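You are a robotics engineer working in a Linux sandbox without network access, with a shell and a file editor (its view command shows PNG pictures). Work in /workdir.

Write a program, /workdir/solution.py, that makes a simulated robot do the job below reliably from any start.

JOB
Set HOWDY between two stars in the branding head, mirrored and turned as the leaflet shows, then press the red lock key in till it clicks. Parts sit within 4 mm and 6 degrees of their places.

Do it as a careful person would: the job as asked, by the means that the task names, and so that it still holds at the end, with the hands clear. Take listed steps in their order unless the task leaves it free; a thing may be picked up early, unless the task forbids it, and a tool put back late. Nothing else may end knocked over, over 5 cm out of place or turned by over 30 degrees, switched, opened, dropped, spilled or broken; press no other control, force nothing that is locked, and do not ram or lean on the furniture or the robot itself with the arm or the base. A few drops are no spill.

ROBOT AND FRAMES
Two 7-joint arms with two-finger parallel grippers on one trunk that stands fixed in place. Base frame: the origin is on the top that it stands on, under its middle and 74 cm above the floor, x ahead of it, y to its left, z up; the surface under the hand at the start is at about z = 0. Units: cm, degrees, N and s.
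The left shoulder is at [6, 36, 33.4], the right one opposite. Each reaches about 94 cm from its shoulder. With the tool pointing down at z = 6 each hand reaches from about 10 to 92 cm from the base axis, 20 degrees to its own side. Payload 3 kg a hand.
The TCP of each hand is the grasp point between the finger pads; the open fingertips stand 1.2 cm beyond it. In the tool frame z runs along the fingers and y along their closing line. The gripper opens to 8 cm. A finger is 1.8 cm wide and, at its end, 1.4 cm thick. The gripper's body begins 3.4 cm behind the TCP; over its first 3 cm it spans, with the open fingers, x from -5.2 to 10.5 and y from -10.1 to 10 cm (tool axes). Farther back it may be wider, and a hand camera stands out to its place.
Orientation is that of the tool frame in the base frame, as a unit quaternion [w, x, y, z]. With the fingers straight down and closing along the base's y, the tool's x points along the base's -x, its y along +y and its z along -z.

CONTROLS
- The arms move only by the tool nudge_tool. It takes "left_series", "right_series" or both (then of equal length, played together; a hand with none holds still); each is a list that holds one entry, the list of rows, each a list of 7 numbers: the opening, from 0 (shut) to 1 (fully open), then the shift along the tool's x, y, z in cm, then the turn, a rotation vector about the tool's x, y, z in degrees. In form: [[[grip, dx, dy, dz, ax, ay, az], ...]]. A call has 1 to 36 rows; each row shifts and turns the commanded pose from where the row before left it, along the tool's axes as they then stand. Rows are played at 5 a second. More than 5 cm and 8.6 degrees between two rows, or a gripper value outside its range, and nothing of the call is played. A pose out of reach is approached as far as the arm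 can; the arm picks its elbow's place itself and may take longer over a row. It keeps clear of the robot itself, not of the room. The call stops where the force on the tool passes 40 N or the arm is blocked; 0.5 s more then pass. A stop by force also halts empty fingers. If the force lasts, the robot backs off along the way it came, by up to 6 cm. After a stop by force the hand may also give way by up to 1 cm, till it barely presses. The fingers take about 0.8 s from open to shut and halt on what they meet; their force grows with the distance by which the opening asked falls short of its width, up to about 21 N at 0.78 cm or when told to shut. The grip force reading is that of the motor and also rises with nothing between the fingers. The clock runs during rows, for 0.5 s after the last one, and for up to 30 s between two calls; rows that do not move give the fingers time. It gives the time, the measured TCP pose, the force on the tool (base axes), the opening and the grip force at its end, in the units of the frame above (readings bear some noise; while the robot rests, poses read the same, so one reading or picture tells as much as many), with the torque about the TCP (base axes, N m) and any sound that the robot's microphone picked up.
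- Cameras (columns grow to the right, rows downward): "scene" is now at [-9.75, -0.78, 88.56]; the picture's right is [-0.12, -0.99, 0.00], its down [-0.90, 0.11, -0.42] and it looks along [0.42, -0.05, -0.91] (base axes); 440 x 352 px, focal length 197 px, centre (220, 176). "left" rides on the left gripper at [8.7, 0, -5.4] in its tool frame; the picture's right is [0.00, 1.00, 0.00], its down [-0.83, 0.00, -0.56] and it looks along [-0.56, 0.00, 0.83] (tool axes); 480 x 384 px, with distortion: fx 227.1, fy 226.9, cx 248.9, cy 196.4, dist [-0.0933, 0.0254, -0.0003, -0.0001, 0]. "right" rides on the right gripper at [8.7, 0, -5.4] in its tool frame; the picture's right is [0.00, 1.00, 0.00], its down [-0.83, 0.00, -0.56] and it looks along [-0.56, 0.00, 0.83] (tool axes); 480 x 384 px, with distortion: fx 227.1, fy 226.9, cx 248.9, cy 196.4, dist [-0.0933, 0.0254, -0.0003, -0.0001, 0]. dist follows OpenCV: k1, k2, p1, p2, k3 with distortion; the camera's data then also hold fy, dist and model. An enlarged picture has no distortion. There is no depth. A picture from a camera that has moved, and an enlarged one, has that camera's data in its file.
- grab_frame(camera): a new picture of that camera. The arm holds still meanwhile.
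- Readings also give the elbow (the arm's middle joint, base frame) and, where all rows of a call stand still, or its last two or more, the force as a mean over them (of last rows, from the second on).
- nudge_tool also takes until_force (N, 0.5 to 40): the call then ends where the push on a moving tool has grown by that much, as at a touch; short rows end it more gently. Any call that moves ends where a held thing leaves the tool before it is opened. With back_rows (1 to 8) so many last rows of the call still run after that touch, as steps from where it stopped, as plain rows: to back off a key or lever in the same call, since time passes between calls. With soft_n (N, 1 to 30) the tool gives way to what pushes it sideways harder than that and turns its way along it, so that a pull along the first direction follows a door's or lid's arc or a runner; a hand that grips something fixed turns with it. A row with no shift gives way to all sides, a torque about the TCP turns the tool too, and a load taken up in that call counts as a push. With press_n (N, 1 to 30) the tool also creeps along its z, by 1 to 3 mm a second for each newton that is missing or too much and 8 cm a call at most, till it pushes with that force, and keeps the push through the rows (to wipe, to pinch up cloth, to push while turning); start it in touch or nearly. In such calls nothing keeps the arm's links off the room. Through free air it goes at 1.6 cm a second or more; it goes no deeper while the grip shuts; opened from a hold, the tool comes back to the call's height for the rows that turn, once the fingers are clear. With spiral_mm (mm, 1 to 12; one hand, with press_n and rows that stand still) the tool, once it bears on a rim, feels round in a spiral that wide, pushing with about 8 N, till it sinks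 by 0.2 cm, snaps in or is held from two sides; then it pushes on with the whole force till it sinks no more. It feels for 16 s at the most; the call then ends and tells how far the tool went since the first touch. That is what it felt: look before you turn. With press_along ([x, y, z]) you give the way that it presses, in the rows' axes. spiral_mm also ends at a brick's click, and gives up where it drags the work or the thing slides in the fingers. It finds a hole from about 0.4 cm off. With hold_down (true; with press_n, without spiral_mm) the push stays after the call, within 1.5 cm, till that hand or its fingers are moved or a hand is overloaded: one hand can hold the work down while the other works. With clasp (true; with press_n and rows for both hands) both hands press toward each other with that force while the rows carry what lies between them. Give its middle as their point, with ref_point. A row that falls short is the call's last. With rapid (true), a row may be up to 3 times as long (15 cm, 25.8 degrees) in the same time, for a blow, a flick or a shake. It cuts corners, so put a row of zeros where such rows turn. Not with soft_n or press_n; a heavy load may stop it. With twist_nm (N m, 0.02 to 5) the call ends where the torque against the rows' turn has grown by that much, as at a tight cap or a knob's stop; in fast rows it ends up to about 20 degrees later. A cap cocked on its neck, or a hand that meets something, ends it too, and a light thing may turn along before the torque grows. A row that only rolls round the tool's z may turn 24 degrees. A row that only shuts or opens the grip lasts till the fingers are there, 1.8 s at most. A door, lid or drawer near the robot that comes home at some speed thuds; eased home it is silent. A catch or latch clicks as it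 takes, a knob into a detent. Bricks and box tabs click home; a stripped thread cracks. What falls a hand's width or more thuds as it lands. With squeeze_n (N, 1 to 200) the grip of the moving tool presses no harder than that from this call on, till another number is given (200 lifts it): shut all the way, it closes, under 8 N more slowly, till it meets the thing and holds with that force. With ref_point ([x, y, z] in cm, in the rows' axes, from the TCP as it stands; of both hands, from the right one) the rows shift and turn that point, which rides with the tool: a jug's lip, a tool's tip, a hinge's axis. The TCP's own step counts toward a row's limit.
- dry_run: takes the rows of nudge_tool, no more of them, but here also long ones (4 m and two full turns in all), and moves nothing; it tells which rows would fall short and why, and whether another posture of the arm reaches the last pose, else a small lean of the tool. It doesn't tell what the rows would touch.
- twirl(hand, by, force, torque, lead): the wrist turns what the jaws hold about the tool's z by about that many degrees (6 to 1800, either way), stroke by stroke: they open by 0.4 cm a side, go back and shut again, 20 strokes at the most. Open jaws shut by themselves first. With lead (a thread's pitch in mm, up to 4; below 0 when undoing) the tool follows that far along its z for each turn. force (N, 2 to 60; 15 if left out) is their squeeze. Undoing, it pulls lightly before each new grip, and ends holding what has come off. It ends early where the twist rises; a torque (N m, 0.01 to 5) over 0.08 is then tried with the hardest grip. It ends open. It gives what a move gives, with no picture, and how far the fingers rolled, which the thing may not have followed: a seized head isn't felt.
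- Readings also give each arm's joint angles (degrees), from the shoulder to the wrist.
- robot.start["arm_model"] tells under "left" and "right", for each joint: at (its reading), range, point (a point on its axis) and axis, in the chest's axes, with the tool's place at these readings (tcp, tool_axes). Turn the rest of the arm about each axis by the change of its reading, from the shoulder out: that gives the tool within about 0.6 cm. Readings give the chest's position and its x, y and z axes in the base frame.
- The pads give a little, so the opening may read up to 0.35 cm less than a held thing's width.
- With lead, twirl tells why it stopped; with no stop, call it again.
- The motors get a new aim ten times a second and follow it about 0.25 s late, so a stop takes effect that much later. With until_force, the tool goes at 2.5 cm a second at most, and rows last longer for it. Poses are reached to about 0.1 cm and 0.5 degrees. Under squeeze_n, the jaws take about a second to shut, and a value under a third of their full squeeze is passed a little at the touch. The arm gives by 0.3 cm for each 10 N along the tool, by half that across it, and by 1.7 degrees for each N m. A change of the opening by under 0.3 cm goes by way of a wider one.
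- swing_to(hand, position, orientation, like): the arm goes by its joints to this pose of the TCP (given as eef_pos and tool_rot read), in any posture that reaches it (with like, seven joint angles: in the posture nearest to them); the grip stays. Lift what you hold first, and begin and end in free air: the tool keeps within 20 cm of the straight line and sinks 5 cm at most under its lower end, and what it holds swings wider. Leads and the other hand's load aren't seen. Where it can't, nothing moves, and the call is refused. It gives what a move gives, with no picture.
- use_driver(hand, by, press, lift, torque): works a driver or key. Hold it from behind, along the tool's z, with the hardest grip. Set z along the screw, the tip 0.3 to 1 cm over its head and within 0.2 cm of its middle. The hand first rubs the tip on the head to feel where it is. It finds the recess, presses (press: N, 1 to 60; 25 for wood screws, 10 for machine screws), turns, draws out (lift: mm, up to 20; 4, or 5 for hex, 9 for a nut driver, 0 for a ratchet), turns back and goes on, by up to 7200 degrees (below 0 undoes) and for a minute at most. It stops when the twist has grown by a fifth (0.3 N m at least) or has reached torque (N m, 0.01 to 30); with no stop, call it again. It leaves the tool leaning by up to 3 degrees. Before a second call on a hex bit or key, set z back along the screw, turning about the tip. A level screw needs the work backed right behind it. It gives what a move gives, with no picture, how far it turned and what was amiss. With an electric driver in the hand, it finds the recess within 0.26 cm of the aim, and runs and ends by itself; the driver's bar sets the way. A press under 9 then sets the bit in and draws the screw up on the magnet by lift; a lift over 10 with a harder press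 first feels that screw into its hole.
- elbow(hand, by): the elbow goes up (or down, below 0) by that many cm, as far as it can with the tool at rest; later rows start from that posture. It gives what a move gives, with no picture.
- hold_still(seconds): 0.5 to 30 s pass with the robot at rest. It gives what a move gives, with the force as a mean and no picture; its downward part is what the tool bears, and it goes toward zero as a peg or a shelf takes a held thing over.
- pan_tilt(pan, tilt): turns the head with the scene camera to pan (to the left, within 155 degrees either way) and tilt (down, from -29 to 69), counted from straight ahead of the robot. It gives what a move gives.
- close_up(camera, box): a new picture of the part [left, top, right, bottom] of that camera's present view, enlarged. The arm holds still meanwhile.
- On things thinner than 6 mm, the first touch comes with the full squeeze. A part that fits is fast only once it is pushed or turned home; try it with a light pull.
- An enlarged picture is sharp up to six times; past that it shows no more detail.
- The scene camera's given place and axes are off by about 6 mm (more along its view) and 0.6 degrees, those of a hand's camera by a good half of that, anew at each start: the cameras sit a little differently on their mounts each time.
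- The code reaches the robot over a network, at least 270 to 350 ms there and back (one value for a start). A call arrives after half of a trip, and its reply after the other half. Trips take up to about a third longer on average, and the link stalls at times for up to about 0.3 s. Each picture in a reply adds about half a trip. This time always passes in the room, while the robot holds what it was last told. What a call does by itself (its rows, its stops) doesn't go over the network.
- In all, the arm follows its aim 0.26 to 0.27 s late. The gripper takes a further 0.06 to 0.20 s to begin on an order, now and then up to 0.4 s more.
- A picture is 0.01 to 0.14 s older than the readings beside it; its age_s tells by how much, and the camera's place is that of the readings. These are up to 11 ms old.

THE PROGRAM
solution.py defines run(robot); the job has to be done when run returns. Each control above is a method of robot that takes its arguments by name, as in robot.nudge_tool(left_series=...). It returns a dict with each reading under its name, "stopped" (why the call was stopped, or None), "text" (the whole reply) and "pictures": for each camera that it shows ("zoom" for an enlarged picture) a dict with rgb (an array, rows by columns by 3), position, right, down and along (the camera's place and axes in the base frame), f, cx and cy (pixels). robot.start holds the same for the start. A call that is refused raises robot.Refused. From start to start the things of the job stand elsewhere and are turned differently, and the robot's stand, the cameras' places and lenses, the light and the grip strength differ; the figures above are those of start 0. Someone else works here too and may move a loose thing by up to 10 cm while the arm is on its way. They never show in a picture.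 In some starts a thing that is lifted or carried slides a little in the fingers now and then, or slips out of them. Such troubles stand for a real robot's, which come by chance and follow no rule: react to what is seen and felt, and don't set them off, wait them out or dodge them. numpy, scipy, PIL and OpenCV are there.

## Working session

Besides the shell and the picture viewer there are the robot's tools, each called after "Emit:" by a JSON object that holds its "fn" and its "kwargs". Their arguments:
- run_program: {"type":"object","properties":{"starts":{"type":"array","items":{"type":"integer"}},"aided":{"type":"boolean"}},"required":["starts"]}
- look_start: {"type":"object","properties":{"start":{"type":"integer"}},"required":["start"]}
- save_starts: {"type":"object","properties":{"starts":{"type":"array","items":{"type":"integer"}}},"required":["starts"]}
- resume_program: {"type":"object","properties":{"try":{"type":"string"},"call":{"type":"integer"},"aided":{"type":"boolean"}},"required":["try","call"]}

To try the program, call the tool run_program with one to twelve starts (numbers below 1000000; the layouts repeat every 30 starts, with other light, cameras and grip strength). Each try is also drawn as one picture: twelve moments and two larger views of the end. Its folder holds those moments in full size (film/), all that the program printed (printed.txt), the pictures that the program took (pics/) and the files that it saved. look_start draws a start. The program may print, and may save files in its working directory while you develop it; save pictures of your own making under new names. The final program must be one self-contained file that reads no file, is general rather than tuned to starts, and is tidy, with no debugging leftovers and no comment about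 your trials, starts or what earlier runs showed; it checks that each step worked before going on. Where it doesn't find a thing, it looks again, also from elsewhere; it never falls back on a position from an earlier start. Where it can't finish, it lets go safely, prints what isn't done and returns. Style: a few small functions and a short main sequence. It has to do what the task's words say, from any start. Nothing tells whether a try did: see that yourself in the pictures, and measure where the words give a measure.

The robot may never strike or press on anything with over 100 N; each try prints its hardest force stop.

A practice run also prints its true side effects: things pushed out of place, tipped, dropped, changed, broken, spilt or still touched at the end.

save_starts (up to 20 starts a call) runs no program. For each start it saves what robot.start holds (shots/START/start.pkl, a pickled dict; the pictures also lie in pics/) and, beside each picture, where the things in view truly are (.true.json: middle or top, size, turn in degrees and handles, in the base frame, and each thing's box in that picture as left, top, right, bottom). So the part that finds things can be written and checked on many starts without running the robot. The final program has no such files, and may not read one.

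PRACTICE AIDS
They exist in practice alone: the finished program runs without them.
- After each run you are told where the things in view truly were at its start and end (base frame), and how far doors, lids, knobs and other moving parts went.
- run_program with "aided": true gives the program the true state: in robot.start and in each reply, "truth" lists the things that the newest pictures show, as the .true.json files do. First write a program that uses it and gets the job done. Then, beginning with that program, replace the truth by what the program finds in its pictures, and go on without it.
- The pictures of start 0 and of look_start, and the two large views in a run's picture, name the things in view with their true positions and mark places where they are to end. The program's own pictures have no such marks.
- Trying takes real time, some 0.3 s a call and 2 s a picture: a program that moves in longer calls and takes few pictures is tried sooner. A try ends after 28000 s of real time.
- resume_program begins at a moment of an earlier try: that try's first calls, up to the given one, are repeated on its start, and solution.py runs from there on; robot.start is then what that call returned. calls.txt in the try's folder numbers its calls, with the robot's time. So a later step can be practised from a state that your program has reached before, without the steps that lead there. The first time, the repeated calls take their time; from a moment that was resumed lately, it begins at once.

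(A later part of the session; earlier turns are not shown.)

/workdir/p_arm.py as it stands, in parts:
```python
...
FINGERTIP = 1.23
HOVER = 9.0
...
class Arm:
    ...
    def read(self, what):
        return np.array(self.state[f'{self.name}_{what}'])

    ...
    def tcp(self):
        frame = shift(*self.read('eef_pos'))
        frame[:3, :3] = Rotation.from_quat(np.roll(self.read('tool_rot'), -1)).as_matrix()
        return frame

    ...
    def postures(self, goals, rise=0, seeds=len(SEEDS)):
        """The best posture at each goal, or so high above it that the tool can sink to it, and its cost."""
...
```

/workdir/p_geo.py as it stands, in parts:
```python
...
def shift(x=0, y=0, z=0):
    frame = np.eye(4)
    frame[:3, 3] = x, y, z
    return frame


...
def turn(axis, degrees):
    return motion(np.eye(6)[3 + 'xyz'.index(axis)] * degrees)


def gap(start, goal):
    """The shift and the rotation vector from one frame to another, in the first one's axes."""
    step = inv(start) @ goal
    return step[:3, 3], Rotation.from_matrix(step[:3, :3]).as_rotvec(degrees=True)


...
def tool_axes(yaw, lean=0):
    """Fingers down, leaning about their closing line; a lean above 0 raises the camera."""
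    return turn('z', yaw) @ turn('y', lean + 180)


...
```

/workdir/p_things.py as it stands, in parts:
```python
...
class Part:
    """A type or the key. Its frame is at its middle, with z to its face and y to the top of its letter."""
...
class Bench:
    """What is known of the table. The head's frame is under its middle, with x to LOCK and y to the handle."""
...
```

```bash
cd /workdir; head -90 runs/030_start28/log.txt | grep -v -E "is_seated|head_in" | cut -c1-330; echo; grep -n -i -E "40|overload" runs/030_start9/log.txt | grep -E "SETBACK|move.*F \[" | grep -v -E "step 0.06|step 0.2 " | cut -c1-200 | head; grep -n -i "force" runs/030_start9/calls.txt | grep -v until_force | head
```

```text
   77 cal [ 0.05  0.11 -0.22  0.08 -0.05 -0.11 -0.6  -0.   -1.94] [0.89 0.83 0.87 0.82 0.86]
  110 cal [ 0.36  0.23 -0.83 -0.09  0.34 -0.01 -0.    0.12  0.06] [0.83 0.87 0.86 0.82 0.83]
  140    best_fit 2 6 key s 0.96 [ 37.87 -11.65   1.7 ] [0. 0. 1.] 73 #4
  140    inspect [ 37.99 -11.1    2.  ] 2.2 ['key'] -> key
  192    inspect [37.07 62.09  2.  ] 2.2 ['star', 'star'] -> None
  222 SETBACK the left arm found no free way
  254    best_fit 5 1 star s 0.84 [ 15.91 -29.4    1.07] [-1. -0. -0.] 24 #5
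  254    inspect [ 16.26 -29.49   2.  ] 2.2 ['star', 'star'] -> star
  320    best_fit 7 8 star s 0.26 [39.98 32.24  0.37] [-0.7  0.6 -0.4] -137 #6
  320    inspect [40.1  32.26  2.  ] 2.2 ['star'] -> None
  388    best_fit 6 8 star s 0.80 [28.45 13.18  1.08] [-1. -0.  0.] -137 #7
  388    inspect [29.51 13.71  2.  ] 2.2 ['star'] -> star
  388 parts [('O', 24.5, -7.7, 1), ('H', 43.4, 16.3, 1), ('D', 45.4, 22.4, 1), ('W', 41.3, -30.1, 1), ('L', 30.1, 24.2, 1), ('A', 37.1, 29.9, 1), ('E', 37.7, 19.3, 1), ('Y', 17.6, -22.2, 1), ('key', 37.9, -11.7, 1), ('star', 15.9, -29.4, 0), ('star', 28.5, 13.2, 0)] seated 0 head [32.1  3.1] -89.9
  444    best_fit 5 8 star s 0.85 [ 15.92 -29.42   1.08] [-1.  0.  0.] -137 #8
  444    inspect [ 15.91 -29.4    1.07] 1.4 ['star'] -> star
  444 PLAN star left cost 9.8 last False [ 33.   -41.5    1.08] lean -25 grip [-1.07 -0.8  -0.95] [ 34.  48.  46. 103. -12.  41. -84.]
  489    relocate s 0.90 [-0.   -0.04 -0.06] [-1.8  0.   0. ] #9
  496 SETBACK the left arm stopped short
  552    swing off by 18 [ 41.   3.  16. 135.  -5.  56. -10.] [ 59.   3.  -2. 135.  -4.  56. -11.]
  552    add_standing_types s 0.61 [ 0.01  0.03 -0.14] [0.  0.  2.3] #12
  552    add_standing_types s 0.69 [ 0.03  0.06 -0.04] [0.  0.  4.8] #13
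  580    best_fit 2 6 key s 0.94 [ 37.86 -11.74   1.7 ] [0. 0. 1.] 73 #14
  580    inspect [ 37.99 -11.06   2.  ] 2.2 ['key'] -> key
  617    best_fit 5 1 star s 0.78 [ 15.9  -29.41   1.07] [-1. -0. -0.] -4 #15
  617    inspect [ 16.17 -29.49   2.  ] 2.2 ['star', 'star'] -> star
  663    inspect [37.08 62.02  2.  ] 2.2 ['star'] -> None
  688 SETBACK the left arm found no free way
  690 SETBACK the left arm found no free way
  787    best_fit 6 8 star s 0.20 [ 19.43 -14.88   1.  ] [ 0. -1. -0.] 12 #16
  787    inspect [ 16.94 -15.69   2.  ] 2.2 ['star'] -> None
  870    best_fit 7 8 star s 0.15 [26.8  31.42  0.81] [ 0.1 -0.9 -0.3] 94 #17
  870    inspect [27.58 32.15  2.  ] 2.2 ['star'] -> None
  958    best_fit 7 8 star s 0.24 [40.36 17.64  0.42] [ 0.  -0.8 -0.6] -178 #18
  958    inspect [40.45 16.63  2.  ] 2.2 ['star'] -> None
 1037    best_fit 7 8 star s 0.22 [ 32.3  -26.98   0.49] [ 0.7  0.1 -0.7] -75 #19
 1037    inspect [ 32.94 -27.69   2.  ] 2.2 ['star'] -> None
 1103    best_fit 6 8 star s 0.17 [ 17.96 -30.38   1.15] [ 0. -0. -1.] -24 #20
 1103    inspect [ 19.83 -30.89   2.  ] 2.2 ['star'] -> None
 1166    best_fit 6 8 star s 0.17 [41.71 18.9   2.13] [-0.2  0.8 -0.5] 113 #21
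 1166    inspect [41.04 21.2   2.  ] 2.2 ['star'] -> None
 1257    inspect [31.19 53.55  2.  ] 2.2 ['star'] -> None
 1315    best_fit 7 8 star s 0.25 [37.33 31.41  1.95] [ 0. -0. -1.] -111 #22
 1315    inspect [35.83 32.68  2.  ] 2.2 ['star'] -> None
 1315 parts [('O', 24.5, -7.7, 1), ('W', 41.3, -30.0, 1), ('H', 43.5, 16.3, 1), ('A', 37.1, 29.8, 1), ('L', 30.1, 24.2, 1), ('D', 45.4, 22.4, 1), ('E', 37.6, 19.4, 1), ('Y', 17.6, -22.1, 1), ('key', 37.9, -11.7, 1), ('star', 15.9, -29.4, 0)] seated 0 head [31.98  3.09] -90.0
 1366    best_fit 4 8 star s 0.89 [ 15.93 -29.42   1.08] [-1.  0.  0.] -131 #23
 1366    inspect [ 15.9  -29.41   1.07] 1.4 ['star'] -> star
 1366 PLAN star left cost 11.4 last False [ 36.   -41.5    1.08] lean -32 grip [-1.55 -0.5  -0.42] [  55.   37.   23.  107.   31.   36. -103.]
 1407 SETBACK the left arm found no free way
 1456    swing off by 17 [ 42.   2.  15. 136.  -4.  56. -11.] [ 59.   2.  -2. 135.  -4.  56. -11.]
 1489    best_fit 2 6 key s 0.22 [36.91 57.02  1.7 ] [0. 0. 1.] 95 #26
 1503    best_fit 3 6 key s 0.18 [36.97 56.29  1.5 ] [1. 0. 0.] 120 #27
 1514    best_fit 4 6 key s 0.18 [37.18 56.47  2.5 ] [0. 0. 1.] 145 #28
 1533    best_fit 5 6 key s 0.19 [37.14 56.49  2.5 ] [0. 0. 1.] 137 #29
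 1533    inspect [37.12 56.36  2.  ] 2.2 ['key'] -> None
 1555    best_fit 2 6 key s 0.96 [ 37.87 -11.64   1.7 ] [0. 0. 1.] 73 #30
 1555    inspect [ 37.96 -11.13   2.  ] 2.2 ['key'] -> key
 1608    best_fit 5 1 star s 0.83 [ 15.92 -29.41   1.07] [-1. -0. -0.] 2 #31
 1608    inspect [ 16.21 -29.6    2.  ] 2.2 ['star', 'star'] -> star
 1622 SETBACK the left arm found no free way
 1659    inspect [37.09 62.1   2.  ] 2.2 ['star'] -> None
 1722    best_fit 7 8 star s 0.18 [39.68 32.23  1.05] [-0.1  1.  -0.1] -174 #32
 1722    inspect [40.41 30.18  2.  ] 2.2 ['star'] -> None
 1784 SETBACK the left arm found no free way
 1808    best_fit 7 8 star s 0.13 [ 29.84 -29.25   2.49] [ 0.7  0.  -0.7] -76 #33
 1808    inspect [ 28.66 -29.4    2.  ] 2.2 ['star'] -> None
 1901    best_fit 8 8 star s 0.19 [ 29.39 -12.94   1.39] [ 0.2 -0.1 -1. ] 101 #34
 1901    inspect [ 30.52 -12.04   2.  ] 2.2 ['star'] -> None
 1943    best_fit 4 1 star s 0.70 [28.42 13.18  1.07] [-1. -0.  0.] -132 #35
 1957    best_fit 5 1 star s 0.71 [28.43 13.18  1.07] [-1.  0.  0.] 159 #36
 1977    best_fit 6 1 star s 0.76 [28.42 13.19  1.07] [-1. -0.  0.] -100 #37
 1983    best_fit 7 1 star s 0.80 [28.4  13.18  1.07] [-1. -0.  0.] -116 #38
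 1983    inspect [29.54 13.73  2.  ] 2.2 ['star'] -> star
 1983 parts [('H', 43.4, 16.3, 1), ('O', 24.7, -7.6, 1), ('A', 37.1, 29.9, 1), ('L', 30.1, 24.2, 1), ('W', 41.3, -30.1, 1), ('D', 45.4, 22.4, 1), ('Y', 17.6, -22.1, 1), ('E', 37.6, 19.4, 1), ('key', 37.9, -11.6, 1), ('star', 15.9, -29.4, 0), ('star', 28.4, 13.2, 0)] seated 0 head [31.99  3.09] -90.0
 2024    best_fit 5 1 star s 0.76 [ 15.91 -29.43   1.07] [-1. -0. -0.] 5 #39
 2024    inspect [ 15.92 -29.41   1.07] 1.4 ['star'] -> star
 2024 PLAN star left cost 13.8 last False [ 33.   -41.5    1.08] lean -25 grip [-1.07 -0.8  -0.95] [ 34.  48.  46. 103. -12.  41. -84.]
 2053    relocate s 0.90 [ 0.   -0.05 -0.07] [-1.8 -0.  -0. ] #40
 2059 SETBACK the left arm stopped short
 2114    swing off by 19 [ 40.   2.  16. 136.  -4.  56. -10.] [ 59.   2.  -2. 135.  -4.  56. -11.]
 2114    add_standing_types s 0.68 [ 0.05  0.03 -0.09] [0.  0.  4.7] #43
 2114    add_standing_types s 0.61 [-0.01 -0.04 -0.21] [0.  0.  1.8] #44
 2138    best_fit 2 6 key s 0.95 [ 37.88 -11.72   1.7 ] [0. 0. 1.] 74 #45
 2138    inspect [ 37.98 -11.17   2.  ] 2.2 ['key'] -> key
 2181 SETBACK the left arm found no free way
```

View /workdir/runs/030_start28/film.png

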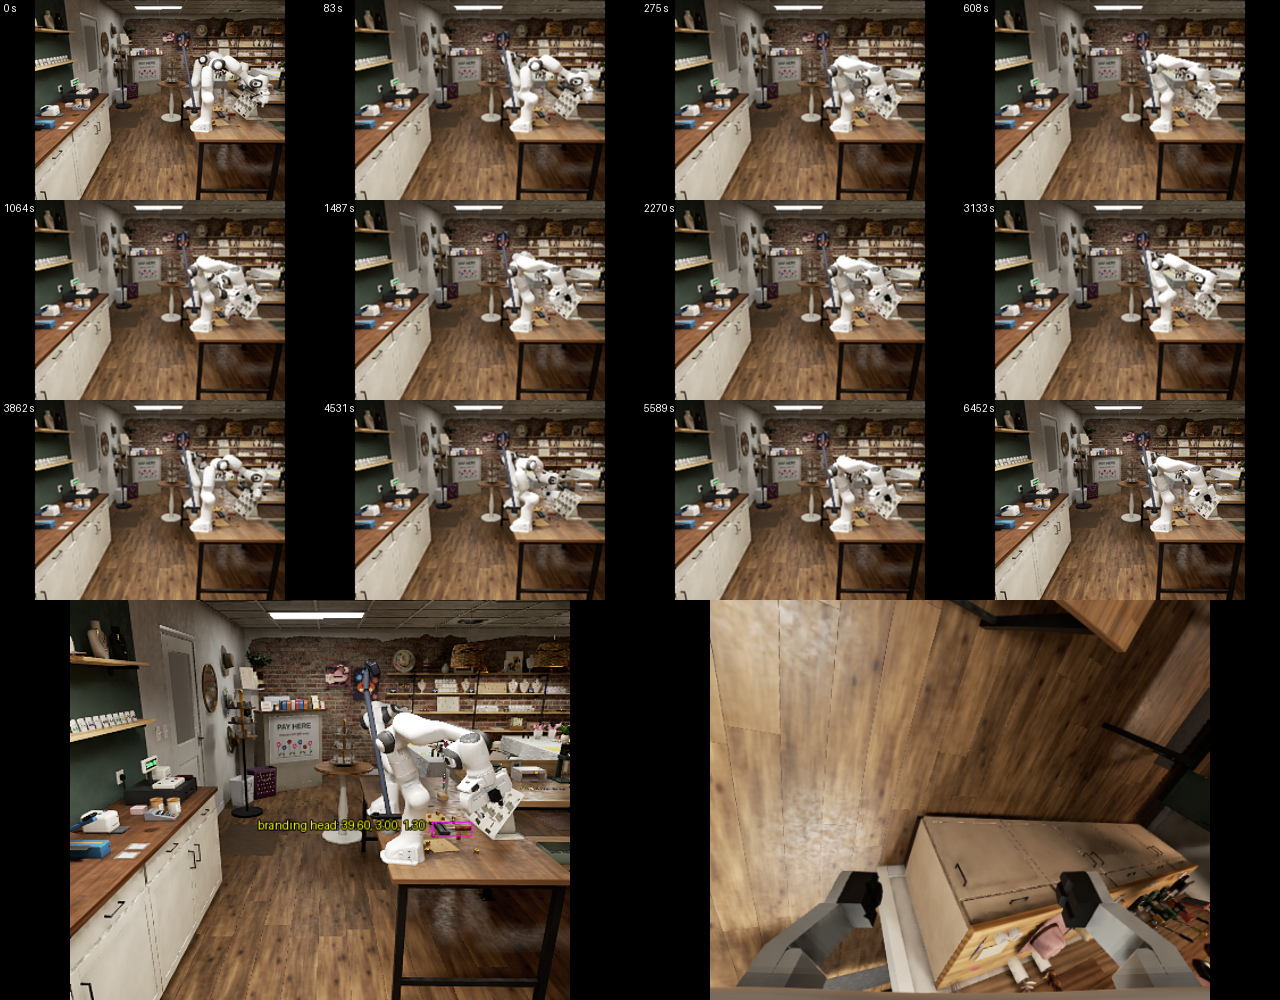

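```bash
cd /workdir; for d in runs/*_start{28,58,88,118,148,178}; do [ -f $d/log.txt ] && { echo == $d; grep -E "PLAN star|SETBACK|PULL" $d/log.txt | head -12 | cut -c1-200; tail -2 $d/printed.txt; }; done; grep -n -E "^ *[0-9]+.* (48[5-9]|49[0-7])\.[0-9]" runs/030_start28/calls.txt | cut -c1-400 | head -20; head -5 runs/030_start28/calls.txt | cut -c1-300
```

```text
== runs/030_start28
  222 SETBACK the left arm found no free way
  444 PLAN star left cost 9.8 last False [ 33.   -41.5    1.08] lean -25 grip [-1.07 -0.8  -0.95] [ 34.  48.  46. 103. -12.  41. -84.]
  496 SETBACK the left arm stopped short
  688 SETBACK the left arm found no free way
  690 SETBACK the left arm found no free way
 1366 PLAN star left cost 11.4 last False [ 36.   -41.5    1.08] lean -32 grip [-1.55 -0.5  -0.42] [  55.   37.   23.  107.   31.   36. -103.]
 1407 SETBACK the left arm found no free way
 1622 SETBACK the left arm found no free way
 1784 SETBACK the left arm found no free way
 2024 PLAN star left cost 13.8 last False [ 33.   -41.5    1.08] lean -25 grip [-1.07 -0.8  -0.95] [ 34.  48.  46. 103. -12.  41. -84.]
 2059 SETBACK the left arm stopped short
 2181 SETBACK the left arm found no free way
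Not done: set the star, set the Y, set the D, set the W, set the O, set the H, set the star, set the key, press the key home.
real 7116 s, sim 6451 s
== runs/017_start118
  202 SETBACK swing_to was refused: it found no way there; nothing moved
  414 SETBACK swing_to was refused: it found no way there; nothing moved
  629 SETBACK swing_to was refused: it found no way there; nothing moved
  771 SETBACK swing_to was refused: it found no way there; nothing moved
  917 SETBACK swing_to was refused: it found no way there; nothing moved
 1065 SETBACK swing_to was refused: it found no way there; nothing moved
 1204 SETBACK swing_to was refused: it found no way there; nothing moved
 1354 SETBACK swing_to was refused: it found no way there; nothing moved
 1500 SETBACK swing_to was refused: it found no way there; nothing moved
 1634 SETBACK swing_to was refused: it found no way there; nothing moved
 1773 SETBACK swing_to was refused: it found no way there; nothing moved
 1927 SETBACK swing_to was refused: it found no way there; nothing moved
Not done: ('star', 'Y', 'D', 'W', 'O', 'H', 'star', 'key') not set, key not locked.
real 1582 s, sim 1938 s
== runs/022_start178
  331 PLAN star right cost 1.7 last False [ 43.   -44.75   1.08] lean -0 grip [-0.81  0.    0.  ] [ 65.  20.   0. 130.  -0.  31. -48.]
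  417 PLAN star left cost 3.7 last False [44.   42.25  1.29] lean -38 grip [-1.55  0.    0.76] [ 63.  69.   6.  53. -38.  26.  47.]
  482 PLAN star left cost 1.5 last True [32.15  9.41  2.75] lean -0 grip [-0.    0.    1.33] [  -9.    0.    0.  158.    0.   21. -189.]
  924 PLAN star left cost 9.8 last False [ 33.   -42.75   1.08] lean -25 grip [-1.07 -0.8  -0.95] [ 35.  49.  46. 102. -12.  42. -84.]
  970 SETBACK the left arm stopped short
 1139 PLAN star left cost 11.0 last False [ 45.   -32.75   1.08] lean -32 grip [-1.55 -0.5  -0.42] [ 29.  51.  51. 107.  -9.  34. -79.]
 1214 PLAN star right cost 3.0 last False [ 40.   -41.75   1.29] lean -32 grip [-1.1   0.    0.65] [   6.    1.    0.  157.  103.   19. -137.]
 1236 SETBACK the star is not where it was
 1398 PLAN star right cost 4.7 last False [ 45.   -23.75   1.29] lean -32 grip [-1.1  -0.    0.65] [-114.   15.  103.  164.   82.   12. -137.]
 1460 PLAN star right cost 1.2 last True [32.08 -1.75  2.75] lean -0 grip [ 0.4  -0.    1.33] [ 17.   3.  -0. 155.   0.  22.  17.]
 1512 SETBACK the star does not sit in its slot
 1601 PLAN star right cost 1.1 last True [32.11 -1.76  2.75] lean -0 grip [ 0.4  -0.    1.33] [ 52.   1.   0. 153.   0.  26. -39.]
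Done: the row is set and the key has clicked.
real 1974 s, sim 1742 s
178:178 487.0 s swing_to
179:179 489.4 s nudge_tool
180:180 489.7 s close_up
181:181 492.4 s nudge_tool
182:182 493.4 s nudge_tool
183:183 494.5 s nudge_tool
184:184 495.5 s nudge_tool
185:185 497.5 s nudge_tool
1 1.5 s nudge_tool
2 4.2 s nudge_tool
3 6.2 s swing_to
4 8.3 s swing_to
5 10.4 s swing_to
```

```bash
cd /workdir; cat t_probe.py | head -40; echo ----; head -40 exp6.py; echo ----; cat t_plan.py
```

```text
exec(open('t_lib.py').read().split('def tiles')[0])
import re,collections
r=NS(start=pickle.load(open('shots/0/start.pkl','rb'))); b=Bench(r); A={a.name:a for a in b.arms}
D=[d for f in glob.glob('runs/0[12][90]*/probe.pkl') for d in pickle.load(open(f,'rb'))]
def parts(name,q,o):
    arm=A[name]; balls=arm.chain.balls(q[None])[0]; th=arm.other.chain.balls(o[None])[0]
    d=norm(balls[5:,None]-th[None],axis=-1)-RADII[5:,None]-RADII[None]; i,j=np.unravel_index(d.argmin(),d.shape)
    w=box_distance(balls[5:],*b.walls[0])-RADII[5:]
    o=norm(balls[9:,None]-balls[None,:6],axis=-1)-RADII[9:,None]-RADII[None,:6]; k,l=np.unravel_index(o.argmin(),o.shape)
    return 'other %.1f(%d,%d) pole %.1f(%d) own %.1f(%d,%d) room %.0f'%(d.min(),i+5,j,w.min(),w.argmin()+5,o.min(),k+9,l,arm.chain.room(q))
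def why(t): 
    m=re.search(r'\(row \d+: ([^;]*)',t); return m[1] if m else t[:40]
if __name__=='__main__':
  print(collections.Counter((d[0],why(d[4])) for d in D))
  for d in D:
    if d[0]=='refused': print('REF',d[1][0],parts(*d[1:4]),d[2].round(),d[4][:20])
----

EXTRA={'arm_model': {'left': {'at': [29.96, 1.69, -0.57, 122.5, 0.02, 55.81, 29.38], 'range': [[-164.0, 164.0], [-99.0, 99.0], [-164.0, 164.0], [6.0, 174.0], [-164.0, 164.0], [-33.0, 179.0], [-209.0, 119.0]], 'point': [[6.0, 36.0, 0.0], [6.0, 36.0, 0.0], [6.81, 35.53, 31.59], [13.99, 31.49, 31.35], [45.71, 13.63, 16.59], [45.71, 13.63, 16.59], [53.38, 9.31, 5.89]], 'axis': [[0.0, 0.0, -1.0], [0.4994, 0.8664, 0.0], [-0.0256, 0.0147, -0.9996], [0.4907, 0.8713, 0.0003], [-0.7208, 0.4057, 0.5619], [0.4905, 0.8714, 0.0], [0.0, 0.0, 1.0]], 'slides': [False, False, False, False, False, False, False], 'tcp': [53.38, 9.31, -4.11], 'tool_axes': [[-1.0, -0.0001, 0.0], [-0.0001, 1.0, 0.0], [0.0, 0.0, -1.0]]}, 'right': {'at': [-3.22, -5.52, 0.28, 128.08, 0.03, 57.44, -2.96], 'range': [[-164.0, 164.0], [-99.0, 99.0], [-164.0, 164.0], [6.0, 174.0], [-164.0, 164.0], [-33.0, 179.0], [-209.0, 119.0]], 'point': [[6.0, -36.0, 0.0], [6.0, -36.0, 0.0], [2.96, -35.83, 31.46], [11.16, -36.25, 32.25], [47.92, -38.14, 18.54], [47.92, -38.14, 18.54], [56.71, -38.6, 7.84]], 'axis': [[0.0, 0.0, 1.0], [0.0562, 0.9984, 0.0], [-0.0961, 0.0054, 0.9954], [0.0513, 0.9987, -0.0005], [0.8417, -0.0435, -0.5381], [0.0516, 0.9987, 0.0], [0.0001, 0.0, -1.0]], 'slides': [False, False, False, False, False, False, False], 'tcp': [56.71, -38.6, -2.16], 'tool_axes': [[-1.0, 0.0, -0.0001], [0.0, 1.0, 0.0], [0.0001, 0.0, -1.0]]}}, 'pictures': {'scene': {'position': [-9.53, 0.13, 88.7], 'right': [0.0204, -0.9998, 0.0], 'down': [-0.8972, -0.0183, -0.4412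], 'along': [0.4411, 0.009, -0.8974], 'f': 216.7, 'cx': 220.0, 'cy': 176.0, 'age_s': 0.097, 'rgb': None}, 'right': {'position': [48.04, -38.6, 36.54], 'right': [-0.0002, 1.0, -0.0012], 'down': [0.8266, 0.0008, 0.5629], 'along': [0.5629, -0.0009, -0.8266], 'f': 227.1, 'cx': 248.9, 'cy': 196.4, 'fy': 226.9, 'dist': [-0.0933, 0.0254, -0.0003, -0.0001, 0.0], 'model': 'radial', 'age_s': 0.095, 'rgb': None}, 'left': {'position': [44.65, 9.36, 34.61], 'right': [-0.0, 1.0, -0.0008], 'down': [0.8266, 0.0004, 0.5628], 'along': [0.5628, -0.0007, -0.8266], 'f': 227.1, 'cx': 248.9, 'cy': 196.4, 'fy': 226.9, 'dist': [-0.0933, 0.0254, -0.0003, -0.0001, 0.0], 'model': 'radial', 'age_s': 0.094, 'rgb': None}}}

np.set_printoptions(precision=1,suppress=True,linewidth=170)
def run(robot):
    for k,v in EXTRA.items(): robot.start[k]=v
    b=Bench(robot); a=b.arms[0]; a.opening=0
    b.head=shift(32.9,-3.8)@turn('z',-85)
    goal=b.slots('star')[0]@shift(z=1.33)@tool_axes(0)
    print(a.joints,a.tcp[:3,3],b.arms[1].joints,b.arms[1].parked)
    for yaw in(0,180):
        g=b.slots('star')[0]@shift(z=1.33)@tool_axes(yaw); print(yaw,a.postures(g[None],HOVER))
    g=min((b.slots('star')[0]@shift(z=1.33)@tool_axes(yaw) for yaw in(0,180)),key=lambda g:abs(a.postures(g[None],HOVER)[0][0][6]-100))
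    call=a.call
    def c(control,**k):
        try: call(control,**k); print('ok',np.array(k.get('like')),a.joints,a.tcp[:3,3])
        except robot.Refused as e: print('REF',np.array(k.get('like')),str(e)[:200]); raise
    a.call=c
    q=np.array([ 51.7,   2.2,   0. , 151.8,  -0. ,  26.1, 146.7]); print(a.chain.low,a.chain.high)
    print(a.clearance(np.linspace(a.joints,q,15),a.other.joints))
    try: a.swing(q)
    except Setback as e: print(e)
----
import sys,os; MODE=os.environ.get("MODE")
exec(''.join(open(f).read() for f in('p_geo.py','p_arm.py','p_things.py','p_see.py','p_plan.py','dev_truth.py')))
import pickle,time
class R: pass
L=pickle.load(open('layouts.pkl','rb'))
for k in (map(int,sys.argv[1:]) if sys.argv[1:] else range(30)):
    r=R(); r.start=pickle.load(open(f'shots/{k}/start.pkl','rb')); b=Bench(r); truth_bench(b,L[k]); t0=time.time(); out=[]
    for kind in ORDER:
        p=next(p for p in b.loose if p.kind==kind); b.loose.remove(p); o=kind+('*' if p.frame[2,2]<.5 else '')+':'
        for i in range(4):
            try: w,n=next_carry(b,p,True)
            except Setback: w=None
            if not w: o+='FAIL(%.0f,%.0f)'%tuple(p.frame[:2,3]); break
            lean=np.degrees(np.arcsin((p.frame@w.grip)[2,0]))
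            o+='%s%s%.1f%s%s '%('~' if np.abs(w.grip[:3,1]).max()<.99 else '',w.arm.name[0],w.cost,'' if abs(lean)<1 else '/%d'%round(lean),'!' if max(abs(w.above_start[4]),abs(w.above_goal[4]))>100 else '@' if w.above_start[1]>60 and w.above_start[3]>140 else '')
            for q0,q1 in((w.arm.home,w.above_start),(w.above_start,w.above_goal),(w.above_goal,w.arm.home)):
                st=w.arm.state,w.arm.other.state; w.arm.state={w.arm.name+'_joint angles':q0}; w.arm.other.state={w.arm.other.name+'_joint angles':w.arm.other.home}
                rt=w.arm.route(q1,True); o+='X' if rt is None else 'v' if len(rt)>2 else ''; w.arm.state,w.arm.other.state=st
            p=Part(p.kind,w.goal).levelled().on(0)
            if n==1: break
        b.seated.append(kind); out.append(o)
    print(k,'%.0fs'%(time.time()-t0),''.join(out),flush=True)
```

```bash
cd /workdir; cat > mk4.py <<'E'
import sys,pickle
s=pickle.load(open('shots/0/start.pkl','rb'))
E_={'arm_model':s['arm_model'],'pictures':{k:{a:(None if a=='rgb' else b) for a,b in v.items()} for k,v in s['pictures'].items()}}
src=''.join(open(f).read() for f in 'p_geo.py p_arm.py p_things.py p_see.py p_fit.py p_survey.py p_plan.py p_look.py p_job.py'.split())
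pre='''
import pickle
np.set_printoptions(precision=1,suppress=True,linewidth=170)
EXTRA=%r
S0=%r
def resumed(robot):
    now=dict(robot.start); robot.start.update(S0); robot.start.update(EXTRA)
    for n in ('left','right'): robot.start['pictures'][n]['rgb']=np.zeros((384,480,3),'u1')
    b=Bench(robot)
    for a in b.arms: a.state=now
    return b
'''%(E_,{k:v for k,v in s.items() if k.endswith(('eef_pos','tool_rot')) or k=='chest position'})
open('solution.py','w').write(src+pre+open(sys.argv[1]).read())
E
cat > exp7.py <<'E'
def rows_to(frames,start,op):
    out=[]
    for f in frames:
        w,t=gap(start,f); out.append([op,*map(float,w),*map(float,t)]); start=f
    return out
def run(robot):
    b=resumed(robot); L,R=b.arms; L.opening=3.0
    print(L.joints,R.joints,L.tcp[:3,3])
    part=Part('star',shift(15.92,-29.42,1.08)@turn('z',0)); D=[]
    r=robot.dry_run(left_series=[rows_to([shift(z=-3*k)@L.tcp for k in(1,2,3)],L.tcp,3/8)]); print(r['text'][:900]); print([k for k in r])
    for arm in (L,R):
        for yaw in range(0,360,20):
            for lean in (-56,-44,-32,-20,0,20,32,44,56):
                for roll in ((0,25,-25) if arm is L and abs(lean)<40 else (0,)):
                    G=shift(15.92,-29.42,2.15)@tool_axes(yaw,lean)@turn('x',roll)@shift(z=-FINGERTIP)
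                    try: t=robot.dry_run(**{arm.name+'_series':[rows_to([shift(z=h)@G for h in(12,6,3,0)],arm.tcp,3/8)]})['text']
                    except robot.Refused as e: t='REF '+str(e)
                    D.append((arm.name,yaw,lean,roll,t))
    pickle.dump(D,open('probe.pkl','wb'))
E
python3 mk4.py exp7.py; python3 -c "import ast;ast.parse(open('solution.py').read())"
```

```text
(no output)
```

Emit:
{"fn": "resume_program", "kwargs": {"try": "runs/030_start28", "call": 180, "aided": true}}

```text
start 28: the program crashed; ended at 484 s after 0 calls; force stops 0; side effects: none; picture: runs/031_start28/film.png
truly, at the start (base frame, cm): branding head middle [39.6, 3.0, 1.3], turned -90.0 degrees; letter d type middle [45.4, 22.2, 1.2], turned -96.0 degrees; letter w type middle [41.3, -30.2, 1.2], turned 162.0 degrees; letter h type middle [43.3, 16.1, 1.2], turned 70.0 degrees; howdy hat brand leaflet middle [65.3, 9.5, 13.3], turned -87.0 degrees; type board middle [33.7, 24.3, 0.4], turned -87.0 degrees
truly, at the end (base frame, cm): branding head middle [39.6, 3.0, 1.3], turned -90.0 degrees; star type middle [15.9, -29.5, 1.1], turned -22.0 degrees; letter d type middle [45.4, 22.2, 1.2], turned -96.0 degrees; letter w type middle [41.3, -30.2, 1.2], turned 162.0 degrees; letter h type middle [43.3, 16.1, 1.2], turned 70.0 degrees; type board middle [24.5, -21.5, 0.4], turned -77.0 degrees
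tion': array([-9.75, -0.78, 88.56]), 'right': array([-0.1236, -0.9923,  0.    ]), 'down': array([-0.9001,  0.1121, -0.421 ]), 'along': array([ 0.4178, -0.0521, -0.9071]), 'f': 196.9, 'cx': 220.0, 'cy': 176.0, 'age_s': 0.121, 'rgb': None}, 'right': {'position': array([ 39.43, -28.27,  38.62]), 'right': array([-1.5e-03,  1.0e+00,  6.0e-04]), 'down': array([0.8276, 0.0009, 0.5612]), 'along': array([ 0.5612,  0.0012, -0.8276]), 'f': 227.1, 'cx': 248.9, 'cy': 196.4, 'fy': 226.9, 'dist': array([-0.0933,  0.0254, -0.0003, -0.0001,  0.    ]), 'model': 'radial', 'age_s': 0.135, 'rgb': None}, 'left': {'position': array([54.16, 11.32, 31.69]), 'right': array([-1.1e-03,  1.0e+00,  5.0e-04]), 'down': array([8.276e-01, 6.000e-04, 5.614e-01]), 'along': array([ 0.5614,  0.0011, -0.8276]), 'f': 227.1, 'cx': 248.9, 'cy': 196.4, 'fy': 226.9, 'dist': array([-0.0933,  0.0254, -0.0003, -0.0001,  0.    ]), 'model': 'radial', 'age_s': 0.108, 'rgb': None}}}
                                                                                                                                                                                                                                                                                                                                                                                                                                                                                                                                                                                                                                                                                                                                                                                                                                                                                                                                                                                                                                                                                                                                                                                                                                                                                                                                                                                                                                                                                                             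                    ^^^^^
NameError: name 'array' is not defined. Did you forget to import 'array'?
```

```bash
cd /workdir; sed -i 's/^import pickle$/import pickle\nfrom numpy import array/' mk4.py; python3 mk4.py exp7.py; grep -n "^from numpy import array" solution.py; python3 -c "exec(open('solution.py').read())"
```

```text
1405:from numpy import array
```

Emit:
{"fn": "resume_program", "kwargs": {"try": "runs/030_start28", "call": 180, "aided": true}}

```text
start 28: the program ran to its end; ended at 648 s after 505 calls; force stops 0; side effects: none; picture: runs/032_start28/film.png
truly, at the start (base frame, cm): branding head middle [39.6, 3.0, 1.3], turned -90.0 degrees; letter d type middle [45.4, 22.2, 1.2], turned -96.0 degrees; letter w type middle [41.3, -30.2, 1.2], turned 162.0 degrees; letter h type middle [43.3, 16.1, 1.2], turned 70.0 degrees; howdy hat brand leaflet middle [65.3, 9.5, 13.3], turned -87.0 degrees; type board middle [33.7, 24.3, 0.4], turned -87.0 degrees
truly, at the end (base frame, cm): branding head middle [39.6, 3.0, 1.3], turned -90.0 degrees; star type middle [15.9, -29.5, 1.1], turned -22.0 degrees; letter y type middle [17.9, -22.2, 2.0], turned 135.0 degrees; type board middle [24.5, -21.5, 0.4], turned -77.0 degrees
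[ 34.3  48.5  46.5 102.9 -12.   41.4 -83.5] [  0.5 -25.3 -70.4 114.8  -0.2  70.2   0. ] [ 17.1 -29.   11.1]
left hand would fall short: row 1, 2, 3 (row 1: the arm would meet the robot's body; short by 0.9 cm and 0.0 degrees; no clear posture reaches the last pose from here; it does with the tool turned by [-12.0, 7.0, 4.0] degrees about the base axes)
['stopped', 'text', 'left hand would fall short', 'truth', 'pictures']
```

```bash
cd /workdir; cat > t_pr7.py <<'E'
exec(open('t_lib.py').read())
import re,collections
D=pickle.load(open('runs/032_start28/probe.pkl','rb'))
def code(t):
    if 'REF' in t: return 'R'
    if 'fall short' not in t: return 'O'
    if 'no clear posture' in t or 'no posture' in t: return '.'
    return 'p'
print(collections.Counter(re.sub(r'[-\d.]+','#',t)[:230] for *_,t in D).most_common(12))
b=Bench(NS(start=pickle.load(open('shots/0/start.pkl','rb')))); b.walls[1:]=[]
for name,roll in(('left',0),('left',25),('left',-25),('right',0)):
    arm=b.arms[name=='right']; print(name,roll)
    for lean in sorted({d[2] for d in D if d[0]==name and d[3]==roll}):
        S=[d for d in D if d[0]==name and d[3]==roll and d[2]==lean]
        G=np.array([shift(15.92,-29.42,2.15)@tool_axes(d[1],lean)@turn('x',roll)@shift(z=-FINGERTIP) for d in S])
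        q,c=arm.postures(G,HOVER)
        print('%4d'%lean,' '.join(code(d[4])+('%4.1f'%x if np.isfinite(x) else '    ') for d,x in zip(S,c)))
E
python3 t_pr7.py
```

```text
[("left hand would fall short: row #, #, #, # (row #: the arm would meet the robot's body; short by # cm and # degrees; no clear posture reaches the last pose from here)", 211), ('left hand would fall short: row #, #, #, # (row #: the arm would meet the other arm; short by # cm and # degrees; no clear posture reaches the last pose from here)', 72), ('right hand would fall short: row #, #, #, # (row #: joint #, # at its end (# is at the shoulder); short by # cm and # degrees; no clear posture reaches the last pose from here)', 56), ("right hand would fall short: row #, #, #, # (row #: the arm would meet the robot's body; short by # cm and # degrees; no clear posture reaches the last pose from here)", 50), ('right hand would fall short: row #, #, #, # (row #: the arm would meet the other arm; short by # cm and # degrees; no clear posture reaches the last pose from here)', 39), ("left hand would fall short: row #, #, #, # (row #: the arm would meet the robot's body; short by # cm and # degrees; no clear posture reaches the last pose from here; it does with the tool turned by [#, #, #] degrees about the bas", 32), ('every row is in reach', 8), ('right hand would fall short: row #, #, #, # (row #: joint # at its end (# is at the shoulder); short by # cm and # degrees; no clear posture reaches the last pose from here)', 8), ("left hand would fall short: row #, #, #, # (row #: the arm would meet the robot's body; short by # cm and # degrees; another posture of the arm reaches the last pose)", 7), ("left hand would fall short: row #, #, # (row #: the arm would meet the robot's body; short by # cm and # degrees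; no clear posture reaches the last pose from here; it does with the tool turned by [#, #, #] degrees about the base a", 7), ('right hand would fall short: row #, #, #, # (row #: joint #, # at its end (# is at the shoulder); short by # cm and # degrees; no clear posture reaches the last pose from here; it does with the tool turned by [#, #, #] degrees abo', 4), ("left hand would fall short: row #, # (row #: the arm would meet the robot's body; short by # cm and # degrees; no clear posture reaches the last pose from here; it does with the tool turned by [#, #, #] degrees about the base axes", 2)]
left 0
 -56 .     .     .     .     .     .     .     .     .     p     O     O     p     .     .     .     .     .    
 -44 .     .     .     .     .     .     .     .     .     .     O 3.5 O 3.6 p     .     .     .     .     .    
 -32 .     .     .     .     .     .     .     .     .     .     .     p     .     .     .     .     .     .    
 -20 .     .     .     .     .     .     .     .     .     .     .     .     .     .     .     .     .     .    
   0 .     .     .     .     .     .     .     .     .     .     .     .     .     .     .     .     .     .    
  20 .     .     .     .     .     .     .     .     .     .     .     .     .     .     .     .     .     .    
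  32 .     .     .     .     .     .     .     .     .     .     .     .     .     .     .     .     .     .    
  44 .     .     .     .     .     .     .     .     .     .     .     .     .     .     .     .     .     .    
  56 p     p 3.1 p 3.2 p     .     .     .     .     .     .     .     .     .     .     .     .     .     .    
left 25
 -32 .     .     .     .     .     .     .     .     .     .     .     O 3.4 O     .     .     .     .     .    
 -20 .     .     .     .     .     .     .     .     .     .     .     .     .     .     .     .     .     .    
   0 .     .     .     .     .     .     .     .     .     .     .     .     .     .     .     .     .     .    
  20 .     .     .     .     .     .     .     .     .     .     .     .     .     .     .     .     .     .    
  32 .     .     .     .     .     .     .     .     .     .     .     .     .     .     .     .     .     .    
left -25
 -32 .     .     .     .     .     .     .     .     .     O     O 3.6 .     .     .     .     .     .     .    
 -20 .     .     .     .     .     .     .     .     .     .     .     .     .     .     .     .     .     .    
   0 .     .     .     .     .     .     .     .     .     .     .     .     .     .     .     .     .     .    
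  20 .     .     .     .     .     .     .     .     .     .     .     .     .     .     .     .     .     .    
  32 .     .     .     .     .     .     .     .     .     .     .     .     .     .     .     .     .     .    
right 0
 -56 .     .     .     .     .     .     .     .     .     .     .     .     p     .     .     .     .     .    
 -44 .     .     .     .     .     .     .     .     .     .     .     .     .     .     .     .     .     .    
 -32 .     .     .     .     .     .     .     .     .     .     .     .     .     .     .     .     .     .    
 -20 .     .     .     .     .     .     .     .     .     .     .     .     .     .     .     .     .     .    
   0 .     .     .     .     .     .     .     .     .     .     .     .     .     .     .     .     .     .    
  20 .     .     .     .     .     .     .     .     .     .     .     .     .     .     .     .     .     .    
  32 .     .     .     .     .     .     .     .     .     .     .     .     .     .     .     .     .     .    
  44 .     .     .     .     .     .     .     .     .     .     .     .     .     .     .     .     .     .    
  56 .     . 3.4 . 3.3 .     .     .     .     .     .     .     .     .     .     .     .     .     .     .    
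```

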